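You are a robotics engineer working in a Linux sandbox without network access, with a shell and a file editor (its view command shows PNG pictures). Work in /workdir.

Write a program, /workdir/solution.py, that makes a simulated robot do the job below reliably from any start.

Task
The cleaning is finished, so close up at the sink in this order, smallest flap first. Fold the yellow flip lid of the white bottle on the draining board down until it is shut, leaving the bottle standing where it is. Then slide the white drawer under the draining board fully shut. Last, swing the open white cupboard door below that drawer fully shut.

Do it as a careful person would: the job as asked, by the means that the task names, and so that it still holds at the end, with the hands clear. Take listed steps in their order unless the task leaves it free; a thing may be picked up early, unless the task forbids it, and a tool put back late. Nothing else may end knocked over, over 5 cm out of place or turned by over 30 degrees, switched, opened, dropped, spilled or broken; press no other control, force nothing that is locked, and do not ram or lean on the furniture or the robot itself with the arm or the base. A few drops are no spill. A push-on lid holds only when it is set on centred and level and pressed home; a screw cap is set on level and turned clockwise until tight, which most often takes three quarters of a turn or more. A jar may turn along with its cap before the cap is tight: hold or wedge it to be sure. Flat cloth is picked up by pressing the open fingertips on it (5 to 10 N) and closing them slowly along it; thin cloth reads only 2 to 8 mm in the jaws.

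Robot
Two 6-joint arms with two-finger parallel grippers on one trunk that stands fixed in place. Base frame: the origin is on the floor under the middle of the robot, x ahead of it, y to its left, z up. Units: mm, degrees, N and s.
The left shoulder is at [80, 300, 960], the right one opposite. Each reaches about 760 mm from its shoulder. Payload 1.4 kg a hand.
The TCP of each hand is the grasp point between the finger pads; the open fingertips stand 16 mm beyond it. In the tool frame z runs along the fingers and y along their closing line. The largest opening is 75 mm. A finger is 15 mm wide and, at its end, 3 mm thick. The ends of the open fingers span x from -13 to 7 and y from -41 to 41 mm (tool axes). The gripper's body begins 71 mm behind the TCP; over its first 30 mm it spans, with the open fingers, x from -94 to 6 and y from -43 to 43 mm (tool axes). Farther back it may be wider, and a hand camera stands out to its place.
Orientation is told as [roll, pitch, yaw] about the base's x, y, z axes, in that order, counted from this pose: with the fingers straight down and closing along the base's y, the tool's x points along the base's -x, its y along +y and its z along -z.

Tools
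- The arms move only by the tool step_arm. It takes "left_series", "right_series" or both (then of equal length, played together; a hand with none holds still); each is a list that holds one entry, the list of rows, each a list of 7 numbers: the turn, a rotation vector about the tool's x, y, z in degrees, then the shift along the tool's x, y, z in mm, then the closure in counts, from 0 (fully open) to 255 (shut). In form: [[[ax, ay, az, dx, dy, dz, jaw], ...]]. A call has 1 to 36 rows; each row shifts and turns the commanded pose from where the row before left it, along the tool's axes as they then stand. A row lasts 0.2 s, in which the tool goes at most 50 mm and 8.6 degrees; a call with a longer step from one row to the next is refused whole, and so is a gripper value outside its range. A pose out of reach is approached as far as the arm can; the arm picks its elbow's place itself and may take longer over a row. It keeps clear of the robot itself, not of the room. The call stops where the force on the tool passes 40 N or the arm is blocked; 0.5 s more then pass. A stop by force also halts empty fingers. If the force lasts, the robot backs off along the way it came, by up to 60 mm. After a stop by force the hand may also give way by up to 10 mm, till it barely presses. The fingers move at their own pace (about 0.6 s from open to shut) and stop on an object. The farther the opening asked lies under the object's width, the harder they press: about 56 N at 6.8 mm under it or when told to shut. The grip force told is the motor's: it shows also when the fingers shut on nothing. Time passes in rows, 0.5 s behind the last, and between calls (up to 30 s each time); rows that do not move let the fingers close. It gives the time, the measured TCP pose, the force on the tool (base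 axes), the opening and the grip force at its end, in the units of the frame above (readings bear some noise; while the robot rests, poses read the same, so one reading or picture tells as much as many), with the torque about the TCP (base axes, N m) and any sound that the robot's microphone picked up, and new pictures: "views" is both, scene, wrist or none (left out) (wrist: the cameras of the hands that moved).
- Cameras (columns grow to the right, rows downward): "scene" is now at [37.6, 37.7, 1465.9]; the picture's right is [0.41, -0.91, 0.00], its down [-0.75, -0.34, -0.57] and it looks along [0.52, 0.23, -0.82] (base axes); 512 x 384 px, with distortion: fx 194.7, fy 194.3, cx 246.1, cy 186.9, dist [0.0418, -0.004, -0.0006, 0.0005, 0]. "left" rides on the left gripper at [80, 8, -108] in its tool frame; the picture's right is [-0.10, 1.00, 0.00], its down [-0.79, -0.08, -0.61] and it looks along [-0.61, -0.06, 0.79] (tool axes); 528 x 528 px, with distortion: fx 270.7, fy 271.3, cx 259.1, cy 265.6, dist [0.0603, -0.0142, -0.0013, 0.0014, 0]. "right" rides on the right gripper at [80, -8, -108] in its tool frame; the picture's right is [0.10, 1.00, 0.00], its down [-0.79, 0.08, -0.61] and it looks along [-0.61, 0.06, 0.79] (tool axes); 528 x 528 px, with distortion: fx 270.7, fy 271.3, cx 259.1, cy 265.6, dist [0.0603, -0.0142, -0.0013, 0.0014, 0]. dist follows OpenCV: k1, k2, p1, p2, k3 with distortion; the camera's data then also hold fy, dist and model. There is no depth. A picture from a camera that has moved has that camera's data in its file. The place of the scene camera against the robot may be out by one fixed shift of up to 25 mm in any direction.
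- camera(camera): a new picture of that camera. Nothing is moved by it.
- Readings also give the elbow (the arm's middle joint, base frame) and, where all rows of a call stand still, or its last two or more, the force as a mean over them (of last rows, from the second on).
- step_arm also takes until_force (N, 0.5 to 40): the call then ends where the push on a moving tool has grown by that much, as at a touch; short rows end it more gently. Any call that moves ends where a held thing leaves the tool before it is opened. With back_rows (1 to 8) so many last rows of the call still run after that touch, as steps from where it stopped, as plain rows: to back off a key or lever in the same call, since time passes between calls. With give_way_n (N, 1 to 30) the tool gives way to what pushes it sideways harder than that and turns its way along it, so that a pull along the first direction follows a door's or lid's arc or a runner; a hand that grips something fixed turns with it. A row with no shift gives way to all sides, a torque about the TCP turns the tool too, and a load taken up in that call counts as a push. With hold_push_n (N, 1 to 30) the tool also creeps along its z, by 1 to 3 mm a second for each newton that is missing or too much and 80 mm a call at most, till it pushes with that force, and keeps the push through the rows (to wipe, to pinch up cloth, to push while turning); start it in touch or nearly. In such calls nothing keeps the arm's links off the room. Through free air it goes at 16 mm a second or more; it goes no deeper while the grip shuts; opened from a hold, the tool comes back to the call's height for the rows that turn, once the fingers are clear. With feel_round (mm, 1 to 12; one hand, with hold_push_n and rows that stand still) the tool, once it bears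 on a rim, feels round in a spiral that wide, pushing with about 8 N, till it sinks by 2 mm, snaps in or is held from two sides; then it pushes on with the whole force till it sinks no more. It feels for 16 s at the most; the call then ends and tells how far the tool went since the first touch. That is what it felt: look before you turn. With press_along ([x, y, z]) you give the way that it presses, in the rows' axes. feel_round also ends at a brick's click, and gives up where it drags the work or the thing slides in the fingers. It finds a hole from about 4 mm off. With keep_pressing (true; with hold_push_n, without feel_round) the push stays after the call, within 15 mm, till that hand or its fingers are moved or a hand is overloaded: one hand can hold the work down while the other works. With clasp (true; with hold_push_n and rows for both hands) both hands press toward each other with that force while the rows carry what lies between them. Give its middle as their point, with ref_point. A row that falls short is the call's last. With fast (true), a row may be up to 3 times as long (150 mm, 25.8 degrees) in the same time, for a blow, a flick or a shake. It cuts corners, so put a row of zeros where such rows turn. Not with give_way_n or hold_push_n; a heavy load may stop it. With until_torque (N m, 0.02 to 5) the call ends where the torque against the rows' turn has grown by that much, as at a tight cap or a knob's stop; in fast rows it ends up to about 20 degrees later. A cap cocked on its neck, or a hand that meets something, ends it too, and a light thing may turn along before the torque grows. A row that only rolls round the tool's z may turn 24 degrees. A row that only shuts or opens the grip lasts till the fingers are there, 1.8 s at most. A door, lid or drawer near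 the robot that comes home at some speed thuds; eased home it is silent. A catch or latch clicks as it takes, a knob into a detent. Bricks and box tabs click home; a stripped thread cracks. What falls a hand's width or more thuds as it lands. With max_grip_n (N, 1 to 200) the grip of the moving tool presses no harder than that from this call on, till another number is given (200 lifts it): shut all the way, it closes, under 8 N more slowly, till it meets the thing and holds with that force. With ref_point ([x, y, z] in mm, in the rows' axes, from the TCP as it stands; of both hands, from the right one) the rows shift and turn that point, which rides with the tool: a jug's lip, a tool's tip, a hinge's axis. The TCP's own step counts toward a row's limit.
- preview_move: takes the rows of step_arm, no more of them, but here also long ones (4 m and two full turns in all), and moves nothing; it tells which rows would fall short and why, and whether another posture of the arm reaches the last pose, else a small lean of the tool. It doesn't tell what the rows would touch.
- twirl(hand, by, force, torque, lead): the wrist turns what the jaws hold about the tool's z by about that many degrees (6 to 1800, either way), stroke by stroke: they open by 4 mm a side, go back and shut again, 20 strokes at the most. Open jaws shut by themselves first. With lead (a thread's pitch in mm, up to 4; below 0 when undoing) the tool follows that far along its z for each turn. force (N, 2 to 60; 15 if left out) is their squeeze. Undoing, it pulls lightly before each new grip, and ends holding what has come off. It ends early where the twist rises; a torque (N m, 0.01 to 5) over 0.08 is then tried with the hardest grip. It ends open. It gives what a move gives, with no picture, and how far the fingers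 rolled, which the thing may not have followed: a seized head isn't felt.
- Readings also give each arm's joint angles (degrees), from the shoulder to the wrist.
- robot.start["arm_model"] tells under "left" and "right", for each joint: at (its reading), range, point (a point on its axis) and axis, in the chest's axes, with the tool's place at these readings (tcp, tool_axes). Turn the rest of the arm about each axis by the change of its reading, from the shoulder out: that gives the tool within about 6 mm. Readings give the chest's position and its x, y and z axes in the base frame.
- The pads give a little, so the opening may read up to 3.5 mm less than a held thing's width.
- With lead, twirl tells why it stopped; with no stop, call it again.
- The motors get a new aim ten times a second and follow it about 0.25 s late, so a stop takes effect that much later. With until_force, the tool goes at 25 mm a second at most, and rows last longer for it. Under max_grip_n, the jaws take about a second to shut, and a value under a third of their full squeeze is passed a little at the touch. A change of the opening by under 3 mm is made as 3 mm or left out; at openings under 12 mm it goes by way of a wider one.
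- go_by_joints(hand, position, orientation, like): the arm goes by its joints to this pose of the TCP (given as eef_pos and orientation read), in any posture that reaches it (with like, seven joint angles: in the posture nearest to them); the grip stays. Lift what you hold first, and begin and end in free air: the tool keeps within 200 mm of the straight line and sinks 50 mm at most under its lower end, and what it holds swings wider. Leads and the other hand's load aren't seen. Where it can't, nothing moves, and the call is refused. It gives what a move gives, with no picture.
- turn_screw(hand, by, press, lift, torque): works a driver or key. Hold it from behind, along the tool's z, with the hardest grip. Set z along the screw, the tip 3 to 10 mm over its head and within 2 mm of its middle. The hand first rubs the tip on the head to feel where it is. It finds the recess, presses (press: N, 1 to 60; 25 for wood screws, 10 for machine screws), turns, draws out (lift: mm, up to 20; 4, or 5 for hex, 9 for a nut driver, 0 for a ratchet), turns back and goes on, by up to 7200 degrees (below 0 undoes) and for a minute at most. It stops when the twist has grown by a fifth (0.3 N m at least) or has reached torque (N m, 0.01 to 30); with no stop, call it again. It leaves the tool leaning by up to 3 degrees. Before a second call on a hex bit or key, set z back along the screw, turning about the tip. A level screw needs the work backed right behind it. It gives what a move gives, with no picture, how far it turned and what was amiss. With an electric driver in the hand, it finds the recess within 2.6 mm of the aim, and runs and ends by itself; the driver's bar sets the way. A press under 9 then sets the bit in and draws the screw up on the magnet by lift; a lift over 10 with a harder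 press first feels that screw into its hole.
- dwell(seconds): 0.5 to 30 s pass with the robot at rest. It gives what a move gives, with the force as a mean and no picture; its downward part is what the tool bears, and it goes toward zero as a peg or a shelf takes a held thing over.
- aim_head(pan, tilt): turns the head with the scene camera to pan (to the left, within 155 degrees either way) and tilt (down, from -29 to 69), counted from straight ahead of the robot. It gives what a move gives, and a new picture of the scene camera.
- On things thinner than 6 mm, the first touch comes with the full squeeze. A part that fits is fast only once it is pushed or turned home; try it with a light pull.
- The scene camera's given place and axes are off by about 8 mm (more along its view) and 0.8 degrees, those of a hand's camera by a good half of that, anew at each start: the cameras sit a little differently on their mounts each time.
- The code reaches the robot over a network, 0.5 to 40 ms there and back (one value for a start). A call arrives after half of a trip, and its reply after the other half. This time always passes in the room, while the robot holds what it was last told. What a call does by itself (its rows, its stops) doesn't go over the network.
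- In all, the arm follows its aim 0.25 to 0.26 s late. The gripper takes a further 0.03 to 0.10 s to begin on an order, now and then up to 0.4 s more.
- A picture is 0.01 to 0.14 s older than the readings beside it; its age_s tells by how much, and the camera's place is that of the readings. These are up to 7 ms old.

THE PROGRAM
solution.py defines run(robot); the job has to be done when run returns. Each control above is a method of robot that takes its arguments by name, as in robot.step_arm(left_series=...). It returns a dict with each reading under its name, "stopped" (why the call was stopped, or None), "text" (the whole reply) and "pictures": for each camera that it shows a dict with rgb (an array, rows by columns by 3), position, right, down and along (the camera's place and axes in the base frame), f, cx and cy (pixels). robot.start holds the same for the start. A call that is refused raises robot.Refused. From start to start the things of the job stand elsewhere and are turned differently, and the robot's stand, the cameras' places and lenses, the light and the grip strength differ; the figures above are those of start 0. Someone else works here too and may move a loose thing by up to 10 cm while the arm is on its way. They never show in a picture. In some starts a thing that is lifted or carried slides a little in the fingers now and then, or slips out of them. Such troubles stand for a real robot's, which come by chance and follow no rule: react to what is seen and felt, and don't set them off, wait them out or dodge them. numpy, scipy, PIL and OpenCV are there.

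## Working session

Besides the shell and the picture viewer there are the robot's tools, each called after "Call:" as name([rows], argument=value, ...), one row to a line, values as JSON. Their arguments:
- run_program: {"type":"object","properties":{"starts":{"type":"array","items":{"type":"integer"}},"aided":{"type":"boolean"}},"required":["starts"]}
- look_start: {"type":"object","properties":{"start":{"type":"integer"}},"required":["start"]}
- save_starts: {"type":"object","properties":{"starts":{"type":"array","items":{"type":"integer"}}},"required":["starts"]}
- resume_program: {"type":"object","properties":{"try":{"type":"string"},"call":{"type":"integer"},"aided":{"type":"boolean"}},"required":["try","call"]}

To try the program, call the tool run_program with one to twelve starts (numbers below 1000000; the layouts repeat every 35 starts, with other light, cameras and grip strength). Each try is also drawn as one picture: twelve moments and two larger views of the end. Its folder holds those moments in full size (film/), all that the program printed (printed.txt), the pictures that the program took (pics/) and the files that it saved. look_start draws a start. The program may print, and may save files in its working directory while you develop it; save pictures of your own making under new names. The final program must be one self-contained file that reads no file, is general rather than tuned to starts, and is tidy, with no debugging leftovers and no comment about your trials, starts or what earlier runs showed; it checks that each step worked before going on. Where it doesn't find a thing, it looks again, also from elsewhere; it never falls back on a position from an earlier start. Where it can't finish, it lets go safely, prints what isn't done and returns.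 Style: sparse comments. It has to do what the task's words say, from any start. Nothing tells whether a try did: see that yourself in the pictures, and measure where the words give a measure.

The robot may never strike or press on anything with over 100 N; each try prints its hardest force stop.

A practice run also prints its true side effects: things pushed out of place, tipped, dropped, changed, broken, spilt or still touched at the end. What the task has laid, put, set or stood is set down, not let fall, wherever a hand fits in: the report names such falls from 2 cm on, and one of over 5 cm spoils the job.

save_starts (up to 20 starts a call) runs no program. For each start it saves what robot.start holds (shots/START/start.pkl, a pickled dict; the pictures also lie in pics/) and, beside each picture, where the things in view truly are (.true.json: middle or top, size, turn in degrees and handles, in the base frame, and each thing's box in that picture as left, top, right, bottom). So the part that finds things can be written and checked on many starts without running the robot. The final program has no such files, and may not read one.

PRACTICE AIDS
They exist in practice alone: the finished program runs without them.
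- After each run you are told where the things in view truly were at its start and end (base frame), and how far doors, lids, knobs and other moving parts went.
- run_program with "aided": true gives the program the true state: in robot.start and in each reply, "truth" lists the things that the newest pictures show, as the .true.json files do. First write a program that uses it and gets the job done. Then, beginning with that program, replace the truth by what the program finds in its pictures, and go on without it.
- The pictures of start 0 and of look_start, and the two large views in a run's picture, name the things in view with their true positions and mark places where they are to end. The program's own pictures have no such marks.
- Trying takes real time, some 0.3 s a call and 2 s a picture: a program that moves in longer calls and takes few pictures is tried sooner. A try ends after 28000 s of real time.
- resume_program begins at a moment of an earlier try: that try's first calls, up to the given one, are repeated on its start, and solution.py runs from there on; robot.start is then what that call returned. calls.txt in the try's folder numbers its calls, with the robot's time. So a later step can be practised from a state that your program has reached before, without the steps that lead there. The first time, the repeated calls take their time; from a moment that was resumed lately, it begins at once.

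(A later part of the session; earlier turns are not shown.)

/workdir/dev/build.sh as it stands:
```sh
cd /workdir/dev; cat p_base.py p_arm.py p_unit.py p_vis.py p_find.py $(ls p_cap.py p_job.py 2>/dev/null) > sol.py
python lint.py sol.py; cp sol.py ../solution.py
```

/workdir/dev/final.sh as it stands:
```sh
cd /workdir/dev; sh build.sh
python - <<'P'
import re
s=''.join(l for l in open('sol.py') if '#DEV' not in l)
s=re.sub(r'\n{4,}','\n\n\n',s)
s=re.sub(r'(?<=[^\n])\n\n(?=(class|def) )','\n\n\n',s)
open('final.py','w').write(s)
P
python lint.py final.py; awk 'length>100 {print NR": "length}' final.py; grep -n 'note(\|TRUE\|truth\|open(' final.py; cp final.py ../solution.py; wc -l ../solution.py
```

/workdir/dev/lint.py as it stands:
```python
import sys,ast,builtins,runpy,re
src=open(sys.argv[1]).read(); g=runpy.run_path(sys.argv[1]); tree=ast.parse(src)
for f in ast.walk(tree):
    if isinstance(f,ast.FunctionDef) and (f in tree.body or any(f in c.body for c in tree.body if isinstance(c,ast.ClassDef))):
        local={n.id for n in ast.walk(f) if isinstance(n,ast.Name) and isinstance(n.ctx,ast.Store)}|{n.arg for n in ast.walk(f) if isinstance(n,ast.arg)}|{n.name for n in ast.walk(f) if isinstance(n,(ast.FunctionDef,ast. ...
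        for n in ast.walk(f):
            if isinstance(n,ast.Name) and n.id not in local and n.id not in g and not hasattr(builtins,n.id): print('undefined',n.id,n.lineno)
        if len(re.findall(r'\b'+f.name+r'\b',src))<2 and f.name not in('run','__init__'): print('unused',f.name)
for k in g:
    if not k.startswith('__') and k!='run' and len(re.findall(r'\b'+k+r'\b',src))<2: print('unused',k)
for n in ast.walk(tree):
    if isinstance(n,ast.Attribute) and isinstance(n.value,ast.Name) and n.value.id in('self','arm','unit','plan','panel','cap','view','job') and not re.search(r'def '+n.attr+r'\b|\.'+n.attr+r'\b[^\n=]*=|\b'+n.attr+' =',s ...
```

```bash
cd /workdir; sh dev/final.sh; diff dev/final_v1.py solution.py; python -c "print([(n,n%35) for n in (3011,3020,3029,3037,3042,3010,3034,3022,3035,3044,3013)])"
```

```text
1046 ../solution.py
598c598,600
<         rough = view.support(origins[:, None, None] + edges, 4).mean(1)
---
>         placed = origins[:, None, None] + edges
>         in_frame = sample(np.ones_like(view.gray), view.project(placed[..., 0, :]))
>         rough = view.support(placed, 4).mean(1) / (in_frame.mean(1) + 0.2)
713c715
<     TILTS = from_rotvec(np.array(list(itertools.product(np.arange(-7.5, 8, 1.5), repeat=3))))
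---
>     TILTS = from_rotvec(np.array(list(itertools.product(np.arange(-12, 13, 1.5), repeat=3))))
717c719
<         self.sightings = [(-np.inf, None)] * 2
---
>         self.sightings = [], []
726,734c728,738
<         self.sightings = [max(best, view.fingertip(tip - 16 * arm.R[:, 2], tip))
<                           for best, tip in zip(self.sightings, tips)]
<         scores, pixels = zip(*self.sightings)
<         rays = view.rays(pixels)
<         across = np.eye(3) - rays[:, :, None] * rays[:, None]
<         place = np.linalg.solve(across.sum(0), apply(across, tips).sum(0))
<         agree = np.linalg.norm(apply(across, tips - place)) < 2
<         if min(scores) > 0.85 and agree and np.linalg.norm(place - view.position) < 20:
<             self.shift = (place - view.position) @ arm.R
---
>         for seen, tip in zip(self.sightings, tips):
>             seen.append(view.fingertip(tip - 16 * arm.R[:, 2], tip))
>         for pair in sorted(itertools.product(*self.sightings), key=min, reverse=True):
>             scores, pixels = zip(*pair)
>             rays = view.rays(pixels)
>             across = np.eye(3) - rays[:, :, None] * rays[:, None]
>             place = np.linalg.solve(across.sum(0), apply(across, tips).sum(0))
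>             agree = np.linalg.norm(apply(across, tips - place)) < 2
>             if min(scores) > 0.85 and agree and np.linalg.norm(place - view.position) < 40:
>                 self.shift = (place - view.position) @ arm.R
>                 break
748c752
<         if axes is not None and np.linalg.norm(rotvec(unit.R @ axes.T)) < 10:
---
>         if axes is not None and np.linalg.norm(rotvec(unit.R @ axes.T)) < 15:
982c986
<         if cap and np.linalg.norm((self.cap.top - cap.top)[:2]) < 45:
---
>         if cap and np.linalg.norm((self.cap.top - cap.top)[:2]) < 60:
[(3011, 1), (3020, 10), (3029, 19), (3037, 27), (3042, 32), (3010, 0), (3034, 24), (3022, 12), (3035, 25), (3044, 34), (3013, 3)]
```

Call:
run_program(starts=[2030,3011,3020,3029,3037,3042,3010,3034,3022,3035,3044,3013], aided=false)

```text
start 2030: the program ran to its end; ended at 115 s after 58 calls; force stops 0; side effects: none; picture: runs/037_start2030/film.png
truly, at the start (base frame, mm): cream cleaner flip lid middle [528.0, 348.0, 1085.0], turned to 100.0 degrees (shut 0.0, open 150.0); sink drawer middle [578.0, 313.0, 734.0], slid to 60.0 (shut 0.0, open 334.0); sink left door middle [457.0, 204.0, 390.0], turned to 20.0 degrees (shut 0.0, open 95.0); cream cleaner middle [509.0, 368.0, 962.0], turned -135.0 degrees; glass cleaner trigger middle [560.0, 499.0, 1016.0], turned to -0.0 degrees (shut 0.0, open 22.0); glass cleaner middle [585.0, 516.0, 961.0], turned -55.0 degrees; dish brush middle [695.0, 288.0, 724.0], turned -135.0 degrees; bike cleaner middle [688.0, 442.0, 1001.0], turned -55.0 degrees; bike cleaner trigger middle [663.0, 424.0, 1096.0], turned to -0.0 degrees (shut 0.0, open 22.0); dresser right drawer middle [273.0, 710.0, 750.0], slid to 0.0 (shut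 0.0, open 322.0)
truly, at the end (base frame, mm): cream cleaner flip lid middle [509.0, 368.0, 1069.0], turned to -0.0 degrees (shut 0.0, open 150.0); sink drawer middle [620.0, 355.0, 734.0], slid to 0.0 (shut 0.0, open 334.0); sink left door middle [513.0, 247.0, 390.0], turned to 0.0 degrees (shut 0.0, open 95.0); descaler spray trigger middle [168.0, 785.0, 1062.0], turned to -0.0 degrees (shut 0.0, open 22.0); descaler spray middle [193.0, 802.0, 1000.0], turned -55.0 degrees; dresser right drawer middle [273.0, 710.0, 750.0], slid to 0.0 (shut 0.0, open 322.0); cream cleaner middle [509.0, 368.0, 962.0], turned -135.0 degrees; glass cleaner trigger middle [560.0, 499.0, 1016.0], turned to -0.0 degrees (shut 0.0, open 22.0); glass cleaner middle [585.0, 516.0, 961.0], turned -55.0 degrees; steel pot lid middle [513.0, 760.0, 911.0], turned -135.0 degrees
truly, parts that move: cream cleaner flip lid turns from 0 (shut) to 150 (open) degrees: 100 at the start, -0 to 100 on the way, -0 at the end; sink drawer slides from 0 (shut) to 334 (open) mm: 60 at the start, -0 to 60 on the way, 0 at the end; sink left door turns from 0 (shut) to 95 (open) degrees: 20 at the start, 0 to 20 on the way, 0 at the end; glass cleaner trigger turns from 0 (shut) to 22 (open) degrees: -0 at the start, -0 to -0 on the way, -0 at the end; bike cleaner trigger turns from 0 (shut) to 22 (open) degrees: -0 at the start, -0 to -0 on the way, -0 at the end; dresser right drawer slides from 0 (shut) to 322 (open) mm: 0 at the start, 0 to 0 on the way, 0 at the end; descaler spray trigger turns from 0 (shut) to 22 (open) degrees: -0 at the start, -0 to -0 on the way, -0 at the end; chain oil button slides from 0 (shut) to 4 (open) mm: -0 at the start, -0 to -0 on the way, -0 at the end
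The lid, the drawer and the door are shut.

start 3011: the program ran to its end; ended at 133 s after 61 calls; force stops 0; side effects: none; picture: runs/037_start3011/film.png
truly, at the start (base frame, mm): cream cleaner flip lid middle [694.0, -96.0, 1085.0], turned to 100.0 degrees (shut 0.0, open 150.0); sink drawer middle [666.0, -154.0, 734.0], slid to 60.0 (shut 0.0, open 334.0); sink left door middle [558.0, -33.0, 390.0], turned to 20.0 degrees (shut 0.0, open 95.0); dish brush middle [642.0, -270.0, 724.0], turned 135.0 degrees; cream cleaner middle [713.0, -76.0, 962.0], turned 135.0 degrees; bike cleaner middle [787.0, -255.0, 1001.0], turned -145.0 degrees; chain oil middle [781.0, -435.0, 970.0], turned -145.0 degrees; sink middle door middle [314.0, -375.0, 467.0], turned to 0.0 degrees (shut 0.0, open 95.0); bike cleaner trigger middle [769.0, -230.0, 1096.0], turned to -0.0 degrees (shut 0.0, open 22.0)
truly, at the end (base frame, mm): cream cleaner flip lid middle [713.0, -76.0, 1069.0], turned to -0.0 degrees (shut 0.0, open 150.0); sink drawer middle [709.0, -196.0, 734.0], slid to 0.0 (shut 0.0, open 334.0); sink left door middle [600.0, -89.0, 390.0], turned to 0.0 degrees (shut 0.0, open 95.0); tap spout middle [394.0, -784.0, 1055.0], turned to 0.0 degrees (shut -65.0, open 15.0); hot tap middle [502.0, -762.0, 915.0], turned to -0.0 degrees (shut 0.0, open 120.0); cold tap middle [416.0, -848.0, 915.0], turned to 0.0 degrees (shut 0.0, open 120.0)
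truly, parts that move: cream cleaner flip lid turns from 0 (shut) to 150 (open) degrees: 100 at the start, -0 to 100 on the way, -0 at the end; sink drawer slides from 0 (shut) to 334 (open) mm: 60 at the start, 0 to 60 on the way, 0 at the end; sink left door turns from 0 (shut) to 95 (open) degrees: 20 at the start, 0 to 20 on the way, 0 at the end; sink middle door turns from 0 (shut) to 95 (open) degrees: 0 at the start, 0 to 0 on the way, 0 at the end; bike cleaner trigger turns from 0 (shut) to 22 (open) degrees: -0 at the start, -0 to -0 on the way, -0 at the end; hot tap turns from 0 (shut) to 120 (open) degrees: -0 at the start, -0 to -0 on the way, -0 at the end; glass cleaner trigger turns from 0 (shut) to 22 (open) degrees: -0 at the start, -0 to -0 on the way, -0 at the end; tap spout turns from -65 (shut) to 15 (open) degrees: 0 at the start, 0 to 0 on the way, 0 at the end
The lid, the drawer and the door are shut.

start 3020: the program ran to its end; ended at 117 s after 58 calls; force stops 0; side effects: none; picture: runs/037_start3020/film.png
truly, at the start (base frame, mm): cream cleaner flip lid middle [761.0, -115.0, 1085.0], turned to 100.0 degrees (shut 0.0, open 150.0); sink drawer middle [666.0, -154.0, 734.0], slid to 60.0 (shut 0.0, open 334.0); sink left door middle [558.0, -33.0, 390.0], turned to 20.0 degrees (shut 0.0, open 95.0); dish brush middle [642.0, -270.0, 724.0], turned 135.0 degrees; chain oil middle [781.0, -435.0, 970.0], turned -145.0 degrees; sink middle door middle [314.0, -375.0, 467.0], turned to 0.0 degrees (shut 0.0, open 95.0); cream cleaner middle [781.0, -96.0, 962.0], turned 135.0 degrees; sink plug middle [691.0, -9.0, 719.0], turned 135.0 degrees
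truly, at the end (base frame, mm): cream cleaner flip lid middle [781.0, -96.0, 1069.0], turned to -0.0 degrees (shut 0.0, open 150.0); sink drawer middle [709.0, -196.0, 734.0], slid to 0.0 (shut 0.0, open 334.0); sink left door middle [600.0, -89.0, 390.0], turned to 0.0 degrees (shut 0.0, open 95.0); tap spout middle [394.0, -784.0, 1055.0], turned to 0.0 degrees (shut -65.0, open 15.0); hot tap middle [502.0, -762.0, 915.0], turned to -0.0 degrees (shut 0.0, open 120.0); cold tap middle [416.0, -848.0, 915.0], turned to 0.0 degrees (shut 0.0, open 120.0)
truly, parts that move: cream cleaner flip lid turns from 0 (shut) to 150 (open) degrees: 100 at the start, -0 to 100 on the way, -0 at the end; sink drawer slides from 0 (shut) to 334 (open) mm: 60 at the start, -0 to 60 on the way, 0 at the end; sink left door turns from 0 (shut) to 95 (open) degrees: 20 at the start, 0 to 20 on the way, 0 at the end; sink middle door turns from 0 (shut) to 95 (open) degrees: 0 at the start, 0 to 0 on the way, 0 at the end; tap spout turns from -65 (shut) to 15 (open) degrees: 0 at the start, 0 to 0 on the way, 0 at the end; cold tap turns from 0 (shut) to 120 (open) degrees: 0 at the start, 0 to 0 on the way, 0 at the end; hot tap turns from 0 (shut) to 120 (open) degrees: -0 at the start, -0 to -0 on the way, -0 at the end; bike cleaner trigger turns from 0 (shut) to 22 (open) degrees: -0 at the start, -0 to -0 on the way, -0 at the end
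The lid, the drawer and the door are shut.

start 3029: the program ran to its end; ended at 140 s after 67 calls; force stops 0; side effects: none; picture: runs/037_start3029/film.png
truly, at the start (base frame, mm): cream cleaner flip lid middle [696.0, -98.0, 1085.0], turned to 100.0 degrees (shut 0.0, open 150.0); sink drawer middle [666.0, -154.0, 734.0], slid to 60.0 (shut 0.0, open 334.0); sink left door middle [558.0, -33.0, 390.0], turned to 20.0 degrees (shut 0.0, open 95.0); dish brush middle [642.0, -270.0, 724.0], turned 135.0 degrees; cream cleaner middle [715.0, -78.0, 962.0], turned 135.0 degrees; bike cleaner middle [789.0, -257.0, 1001.0], turned -145.0 degrees; chain oil middle [781.0, -435.0, 970.0], turned -145.0 degrees; sink middle door middle [314.0, -375.0, 467.0], turned to 0.0 degrees (shut 0.0, open 95.0); bike cleaner trigger middle [771.0, -232.0, 1096.0], turned to -0.0 degrees (shut 0.0, open 22.0)
truly, at the end (base frame, mm): cream cleaner flip lid middle [715.0, -78.0, 1069.0], turned to -0.0 degrees (shut 0.0, open 150.0); sink drawer middle [709.0, -196.0, 734.0], slid to 0.0 (shut 0.0, open 334.0); sink left door middle [600.0, -89.0, 390.0], turned to 0.0 degrees (shut 0.0, open 95.0); tap spout middle [394.0, -784.0, 1055.0], turned to 0.0 degrees (shut -65.0, open 15.0); hot tap middle [502.0, -762.0, 915.0], turned to -0.0 degrees (shut 0.0, open 120.0); cold tap middle [416.0, -848.0, 915.0], turned to 0.0 degrees (shut 0.0, open 120.0)
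truly, parts that move: cream cleaner flip lid turns from 0 (shut) to 150 (open) degrees: 100 at the start, -0 to 100 on the way, -0 at the end; sink drawer slides from 0 (shut) to 334 (open) mm: 60 at the start, -0 to 60 on the way, 0 at the end; sink left door turns from 0 (shut) to 95 (open) degrees: 20 at the start, 0 to 20 on the way, 0 at the end; sink middle door turns from 0 (shut) to 95 (open) degrees: 0 at the start, 0 to 0 on the way, 0 at the end; bike cleaner trigger turns from 0 (shut) to 22 (open) degrees: -0 at the start, -0 to -0 on the way, -0 at the end; glass cleaner trigger turns from 0 (shut) to 22 (open) degrees: -0 at the start, -0 to -0 on the way, -0 at the end; tap spout turns from -65 (shut) to 15 (open) degrees: 0 at the start, 0 to 0 on the way, 0 at the end; hot tap turns from 0 (shut) to 120 (open) degrees: -0 at the start, -0 to -0 on the way, -0 at the end
The lid, the drawer and the door are shut.

start 3037: the program ran to its end; ended at 120 s after 63 calls; force stops 0; side effects: none; picture: runs/037_start3037/film.png
truly, at the start (base frame, mm): cream cleaner flip lid middle [691.0, -94.0, 1085.0], turned to 100.0 degrees (shut 0.0, open 150.0); sink drawer middle [666.0, -154.0, 734.0], slid to 60.0 (shut 0.0, open 334.0); sink left door middle [558.0, -33.0, 390.0], turned to 20.0 degrees (shut 0.0, open 95.0); dish brush middle [642.0, -270.0, 724.0], turned 135.0 degrees; cream cleaner middle [711.0, -74.0, 962.0], turned 135.0 degrees; bike cleaner middle [785.0, -253.0, 1001.0], turned -145.0 degrees; chain oil middle [781.0, -435.0, 970.0], turned -145.0 degrees; bike cleaner trigger middle [767.0, -228.0, 1096.0], turned to -0.0 degrees (shut 0.0, open 22.0); sink middle door middle [314.0, -375.0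, 467.0], turned to 0.0 degrees (shut 0.0, open 95.0); sink plug middle [691.0, -9.0, 719.0], turned 135.0 degrees
truly, at the end (base frame, mm): cream cleaner flip lid middle [711.0, -74.0, 1069.0], turned to -0.0 degrees (shut 0.0, open 150.0); sink drawer middle [709.0, -196.0, 734.0], slid to 0.0 (shut 0.0, open 334.0); sink left door middle [600.0, -89.0, 390.0], turned to 0.0 degrees (shut 0.0, open 95.0); tap spout middle [394.0, -784.0, 1055.0], turned to 0.0 degrees (shut -65.0, open 15.0); hot tap middle [502.0, -762.0, 915.0], turned to -0.0 degrees (shut 0.0, open 120.0); cold tap middle [416.0, -848.0, 915.0], turned to 0.0 degrees (shut 0.0, open 120.0)
truly, parts that move: cream cleaner flip lid turns from 0 (shut) to 150 (open) degrees: 100 at the start, -0 to 100 on the way, -0 at the end; sink drawer slides from 0 (shut) to 334 (open) mm: 60 at the start, 0 to 60 on the way, 0 at the end; sink left door turns from 0 (shut) to 95 (open) degrees: 20 at the start, 0 to 20 on the way, 0 at the end; bike cleaner trigger turns from 0 (shut) to 22 (open) degrees: -0 at the start, -0 to -0 on the way, -0 at the end; sink middle door turns from 0 (shut) to 95 (open) degrees: 0 at the start, 0 to 0 on the way, 0 at the end; tap spout turns from -65 (shut) to 15 (open) degrees: 0 at the start, 0 to 0 on the way, 0 at the end; cold tap turns from 0 (shut) to 120 (open) degrees: 0 at the start, 0 to 0 on the way, 0 at the end; hot tap turns from 0 (shut) to 120 (open) degrees: -0 at the start, -0 to -0 on the way, -0 at the end
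The lid, the drawer and the door are shut.

start 3042: the program ran to its end; ended at 114 s after 60 calls; force stops 0; side effects: none; picture: runs/037_start3042/film.png
truly, at the start (base frame, mm): cream cleaner flip lid middle [745.0, 173.0, 1085.0], turned to 100.0 degrees (shut 0.0, open 150.0); sink drawer middle [630.0, 113.0, 734.0], slid to 60.0 (shut 0.0, open 334.0); sink left door middle [468.0, 121.0, 390.0], turned to 20.0 degrees (shut 0.0, open 95.0); cream cleaner middle [745.0, 200.0, 962.0], turned -180.0 degrees; dish brush middle [695.0, 12.0, 724.0], turned -180.0 degrees; sink middle door middle [537.0, -293.0, 467.0], turned to 0.0 degrees (shut 0.0, open 95.0)
truly, at the end (base frame, mm): cream cleaner flip lid middle [745.0, 200.0, 1069.0], turned to -0.0 degrees (shut 0.0, open 150.0); sink drawer middle [690.0, 113.0, 734.0], slid to 0.0 (shut 0.0, open 334.0); sink left door middle [537.0, 112.0, 390.0], turned to 0.0 degrees (shut 0.0, open 95.0)
truly, parts that move: cream cleaner flip lid turns from 0 (shut) to 150 (open) degrees: 100 at the start, -0 to 100 on the way, -0 at the end; sink drawer slides from 0 (shut) to 334 (open) mm: 60 at the start, -0 to 60 on the way, 0 at the end; sink left door turns from 0 (shut) to 95 (open) degrees: 20 at the start, 0 to 20 on the way, 0 at the end; sink middle door turns from 0 (shut) to 95 (open) degrees: 0 at the start, 0 to 0 on the way, 0 at the end; bike cleaner trigger turns from 0 (shut) to 22 (open) degrees: -0 at the start, -0 to -0 on the way, -0 at the end; glass cleaner trigger turns from 0 (shut) to 22 (open) degrees: -0 at the start, -0 to -0 on the way, -0 at the end; chain oil button slides from 0 (shut) to 4 (open) mm: -0 at the start, -0 to -0 on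 the way, -0 at the end
The lid, the drawer and the door are shut.

start 3010: the program ran to its end; ended at 125 s after 66 calls; force stops 0; side effects: none; picture: runs/037_start3010/film.png
truly, at the start (base frame, mm): cream cleaner flip lid middle [528.0, 348.0, 1085.0], turned to 100.0 degrees (shut 0.0, open 150.0); sink drawer middle [578.0, 313.0, 734.0], slid to 60.0 (shut 0.0, open 334.0); sink left door middle [457.0, 204.0, 390.0], turned to 20.0 degrees (shut 0.0, open 95.0); sink plug middle [433.0, 338.0, 719.0], turned -135.0 degrees; cream cleaner middle [509.0, 368.0, 962.0], turned -135.0 degrees; glass cleaner trigger middle [560.0, 499.0, 1016.0], turned to -0.0 degrees (shut 0.0, open 22.0); glass cleaner middle [585.0, 516.0, 961.0], turned -55.0 degrees; dish brush middle [695.0, 288.0, 724.0], turned -135.0 degrees; bike cleaner middle [688.0, 442.0, 1001.0], turned -55.0 degrees; dresser right drawer middle [273.0, 710.0, 750.0], slid to 0.0 (shut 0.0, open 322.0); bike cleaner trigger middle [663.0, 424.0, 1096.0], turned to -0.0 degrees (shut 0.0, open 22.0)
truly, at the end (base frame, mm): cream cleaner flip lid middle [509.0, 368.0, 1069.0], turned to -0.0 degrees (shut 0.0, open 150.0); sink drawer middle [620.0, 355.0, 734.0], slid to 0.0 (shut 0.0, open 334.0); sink left door middle [513.0, 247.0, 390.0], turned to 0.0 degrees (shut 0.0, open 95.0); dresser right drawer middle [273.0, 710.0, 750.0], slid to 0.0 (shut 0.0, open 322.0); cream cleaner middle [509.0, 368.0, 962.0], turned -135.0 degrees; glass cleaner trigger middle [560.0, 499.0, 1016.0], turned to -0.0 degrees (shut 0.0, open 22.0); glass cleaner middle [585.0, 516.0, 961.0], turned -55.0 degrees; steel pot lid middle [513.0, 760.0, 911.0], turned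 -135.0 degrees
truly, parts that move: cream cleaner flip lid turns from 0 (shut) to 150 (open) degrees: 100 at the start, -0 to 100 on the way, -0 at the end; sink drawer slides from 0 (shut) to 334 (open) mm: 60 at the start, -0 to 60 on the way, 0 at the end; sink left door turns from 0 (shut) to 95 (open) degrees: 20 at the start, 0 to 20 on the way, 0 at the end; glass cleaner trigger turns from 0 (shut) to 22 (open) degrees: -0 at the start, -0 to -0 on the way, -0 at the end; dresser right drawer slides from 0 (shut) to 322 (open) mm: 0 at the start, 0 to 0 on the way, 0 at the end; bike cleaner trigger turns from 0 (shut) to 22 (open) degrees: -0 at the start, -0 to -0 on the way, -0 at the end; chain oil button slides from 0 (shut) to 4 (open) mm: -0 at the start, -0 to -0 on the way, -0 at the end; sink middle door turns from 0 (shut) to 95 (open) degrees: 0 at the start, 0 to 0 on the way, 0 at the end
The lid, the drawer and the door are shut.

start 3034: the program ran to its end; ended at 126 s after 61 calls; force stops 0; side effects: none; picture: runs/037_start3034/film.png
truly, at the start (base frame, mm): cream cleaner flip lid middle [776.0, -171.0, 1085.0], turned to 100.0 degrees (shut 0.0, open 150.0); sink drawer middle [737.0, -154.0, 734.0], slid to 60.0 (shut 0.0, open 334.0); sink left door middle [629.0, -33.0, 390.0], turned to 20.0 degrees (shut 0.0, open 95.0); dish brush middle [712.0, -270.0, 724.0], turned 135.0 degrees; sink middle door middle [385.0, -375.0, 467.0], turned to 0.0 degrees (shut 0.0, open 95.0); cream cleaner middle [795.0, -152.0, 962.0], turned 135.0 degrees
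truly, at the end (base frame, mm): cream cleaner flip lid middle [796.0, -152.0, 1069.0], turned to -0.0 degrees (shut 0.0, open 150.0); sink drawer middle [779.0, -196.0, 734.0], slid to -0.0 (shut 0.0, open 334.0); sink left door middle [671.0, -89.0, 390.0], turned to -0.0 degrees (shut 0.0, open 95.0); tap spout middle [465.0, -784.0, 1055.0], turned to 0.0 degrees (shut -65.0, open 15.0)
truly, parts that move: cream cleaner flip lid turns from 0 (shut) to 150 (open) degrees: 100 at the start, -0 to 100 on the way, -0 at the end; sink drawer slides from 0 (shut) to 334 (open) mm: 60 at the start, -0 to 60 on the way, -0 at the end; sink left door turns from 0 (shut) to 95 (open) degrees: 20 at the start, 0 to 20 on the way, -0 at the end; sink middle door turns from 0 (shut) to 95 (open) degrees: 0 at the start, 0 to 0 on the way, 0 at the end; tap spout turns from -65 (shut) to 15 (open) degrees: 0 at the start, 0 to 0 on the way, 0 at the end; bike cleaner trigger turns from 0 (shut) to 22 (open) degrees: -0 at the start, -0 to -0 on the way, -0 at the end; chain oil button slides from 0 (shut) to 4 (open) mm: -0 at the start, -0 to -0 on the way, -0 at the end; glass cleaner trigger turns from 0 (shut) to 22 (open) degrees: -0 at the start, -0 to -0 on the way, -0 at the end
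The lid, the drawer and the door are shut.

start 3022: the program ran to its end; ended at 113 s after 58 calls; force stops 0; side effects: none; picture: runs/037_start3022/film.png
truly, at the start (base frame, mm): cream cleaner flip lid middle [783.0, 223.0, 1085.0], turned to 100.0 degrees (shut 0.0, open 150.0); sink drawer middle [780.0, 163.0, 734.0], slid to 60.0 (shut 0.0, open 334.0); sink left door middle [618.0, 171.0, 390.0], turned to 20.0 degrees (shut 0.0, open 95.0); cream cleaner middle [783.0, 250.0, 962.0], turned -180.0 degrees
truly, at the end (base frame, mm): cream cleaner flip lid middle [783.0, 250.0, 1069.0], turned to -0.0 degrees (shut 0.0, open 150.0); sink drawer middle [840.0, 163.0, 734.0], slid to 0.0 (shut 0.0, open 334.0); sink left door middle [687.0, 162.0, 390.0], turned to 0.0 degrees (shut 0.0, open 95.0)
truly, parts that move: cream cleaner flip lid turns from 0 (shut) to 150 (open) degrees: 100 at the start, -0 to 100 on the way, -0 at the end; sink drawer slides from 0 (shut) to 334 (open) mm: 60 at the start, -0 to 60 on the way, 0 at the end; sink left door turns from 0 (shut) to 95 (open) degrees: 20 at the start, 0 to 20 on the way, 0 at the end; bike cleaner trigger turns from 0 (shut) to 22 (open) degrees: -0 at the start, -0 to -0 on the way, -0 at the end; glass cleaner trigger turns from 0 (shut) to 22 (open) degrees: -0 at the start, -0 to -0 on the way, -0 at the end; chain oil button slides from 0 (shut) to 4 (open) mm: -0 at the start, -0 to -0 on the way, -0 at the end; sink middle door turns from 0 (shut) to 95 (open) degrees: 0 at the start, 0 to 0 on the way, 0 at the end
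The lid, the drawer and the door are shut.

start 3035: the program ran to its end; ended at 126 s after 68 calls; force stops 0; side effects: none; picture: runs/037_start3035/film.png
truly, at the start (base frame, mm): cream cleaner flip lid middle [773.0, 223.0, 1085.0], turned to 100.0 degrees (shut 0.0, open 150.0); sink drawer middle [780.0, 163.0, 734.0], slid to 60.0 (shut 0.0, open 334.0); sink left door middle [618.0, 171.0, 390.0], turned to 20.0 degrees (shut 0.0, open 95.0); cream cleaner middle [773.0, 250.0, 962.0], turned -180.0 degrees
truly, at the end (base frame, mm): cream cleaner flip lid middle [773.0, 250.0, 1069.0], turned to -0.0 degrees (shut 0.0, open 150.0); sink drawer middle [840.0, 163.0, 734.0], slid to 0.0 (shut 0.0, open 334.0); sink left door middle [687.0, 162.0, 390.0], turned to 0.0 degrees (shut 0.0, open 95.0)
truly, parts that move: cream cleaner flip lid turns from 0 (shut) to 150 (open) degrees: 100 at the start, -0 to 100 on the way, -0 at the end; sink drawer slides from 0 (shut) to 334 (open) mm: 60 at the start, -0 to 60 on the way, 0 at the end; sink left door turns from 0 (shut) to 95 (open) degrees: 20 at the start, 0 to 20 on the way, 0 at the end; bike cleaner trigger turns from 0 (shut) to 22 (open) degrees: -0 at the start, -0 to -0 on the way, -0 at the end; glass cleaner trigger turns from 0 (shut) to 22 (open) degrees: -0 at the start, -0 to -0 on the way, -0 at the end; chain oil button slides from 0 (shut) to 4 (open) mm: -0 at the start, -0 to -0 on the way, -0 at the end; sink middle door turns from 0 (shut) to 95 (open) degrees: 0 at the start, 0 to 0 on the way, 0 at the end
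The lid, the drawer and the door are shut.

start 3044: the program ran to its end; ended at 134 s after 74 calls; force stops 0; side effects: none; picture: runs/037_start3044/film.png
truly, at the start (base frame, mm): cream cleaner flip lid middle [745.0, 173.0, 1085.0], turned to 100.0 degrees (shut 0.0, open 150.0); sink drawer middle [630.0, 113.0, 734.0], slid to 60.0 (shut 0.0, open 334.0); sink left door middle [468.0, 121.0, 390.0], turned to 20.0 degrees (shut 0.0, open 95.0); cream cleaner middle [745.0, 200.0, 962.0], turned -180.0 degrees; dish brush middle [695.0, 12.0, 724.0], turned -180.0 degrees; sink middle door middle [537.0, -293.0, 467.0], turned to 0.0 degrees (shut 0.0, open 95.0); dresser right drawer middle [695.0, 609.0, 750.0], slid to 0.0 (shut 0.0, open 322.0)
truly, at the end (base frame, mm): cream cleaner flip lid middle [745.0, 200.0, 1069.0], turned to -0.0 degrees (shut 0.0, open 150.0); sink drawer middle [690.0, 113.0, 734.0], slid to 0.0 (shut 0.0, open 334.0); sink left door middle [537.0, 112.0, 390.0], turned to -0.0 degrees (shut 0.0, open 95.0)
truly, parts that move: cream cleaner flip lid turns from 0 (shut) to 150 (open) degrees: 100 at the start, -0 to 100 on the way, -0 at the end; sink drawer slides from 0 (shut) to 334 (open) mm: 60 at the start, -0 to 60 on the way, 0 at the end; sink left door turns from 0 (shut) to 95 (open) degrees: 20 at the start, 0 to 20 on the way, -0 at the end; sink middle door turns from 0 (shut) to 95 (open) degrees: 0 at the start, 0 to 0 on the way, 0 at the end; dresser right drawer slides from 0 (shut) to 322 (open) mm: 0 at the start, 0 to 0 on the way, 0 at the end; glass cleaner trigger turns from 0 (shut) to 22 (open) degrees: -0 at the start, -0 to -0 on the way, -0 at the end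; bike cleaner trigger turns from 0 (shut) to 22 (open) degrees: -0 at the start, -0 to -0 on the way, -0 at the end; chain oil button slides from 0 (shut) to 4 (open) mm: -0 at the start, -0 to -0 on the way, -0 at the end
The lid, the drawer and the door are shut.

start 3013: the program ran to its end; ended at 127 s after 67 calls; force stops 0; side effects: none; picture: runs/037_start3013/film.png
truly, at the start (base frame, mm): cream cleaner flip lid middle [538.0, 480.0, 1085.0], turned to 100.0 degrees (shut 0.0, open 150.0); sink drawer middle [578.0, 384.0, 734.0], slid to 60.0 (shut 0.0, open 334.0); sink left door middle [457.0, 275.0, 390.0], turned to 20.0 degrees (shut 0.0, open 95.0); sink plug middle [433.0, 408.0, 719.0], turned -135.0 degrees; cream cleaner middle [519.0, 499.0, 962.0], turned -135.0 degrees; dish brush middle [695.0, 359.0, 724.0], turned -135.0 degrees; glass cleaner trigger middle [570.0, 630.0, 1016.0], turned to -0.0 degrees (shut 0.0, open 22.0); glass cleaner middle [595.0, 648.0, 961.0], turned -55.0 degrees; bike cleaner middle [698.0, 573.0, 1001.0], turned -55.0 degrees; bike cleaner trigger middle [673.0, 556.0, 1096.0], turned to -0.0 degrees (shut 0.0, open 22.0)
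truly, at the end (base frame, mm): cream cleaner flip lid middle [519.0, 499.0, 1069.0], turned to -0.0 degrees (shut 0.0, open 150.0); sink drawer middle [620.0, 426.0, 734.0], slid to 0.0 (shut 0.0, open 334.0); sink left door middle [513.0, 318.0, 390.0], turned to 0.0 degrees (shut 0.0, open 95.0); cream cleaner middle [519.0, 499.0, 962.0], turned -135.0 degrees; descaler spray middle [193.0, 873.0, 1000.0], turned -55.0 degrees; dresser right drawer middle [273.0, 781.0, 750.0], slid to 0.0 (shut 0.0, open 322.0); glass cleaner trigger middle [570.0, 630.0, 1016.0], turned to -0.0 degrees (shut 0.0, open 22.0)
truly, parts that move: cream cleaner flip lid turns from 0 (shut) to 150 (open) degrees: 100 at the start, -0 to 100 on the way, -0 at the end; sink drawer slides from 0 (shut) to 334 (open) mm: 60 at the start, -0 to 60 on the way, 0 at the end; sink left door turns from 0 (shut) to 95 (open) degrees: 20 at the start, 0 to 20 on the way, 0 at the end; glass cleaner trigger turns from 0 (shut) to 22 (open) degrees: -0 at the start, -0 to -0 on the way, -0 at the end; bike cleaner trigger turns from 0 (shut) to 22 (open) degrees: -0 at the start, -0 to -0 on the way, -0 at the end; dresser right drawer slides from 0 (shut) to 322 (open) mm: 0 at the start, 0 to 0 on the way, 0 at the end; chain oil button slides from 0 (shut) to 4 (open) mm: -0 at the start, -0 to -0 on the way, -0 at the end; sink middle door turns from 0 (shut) to 95 (open) degrees: 0 at the start, 0 to 0 on the way, 0 at the end
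The lid, the drawer and the door are shut.
```

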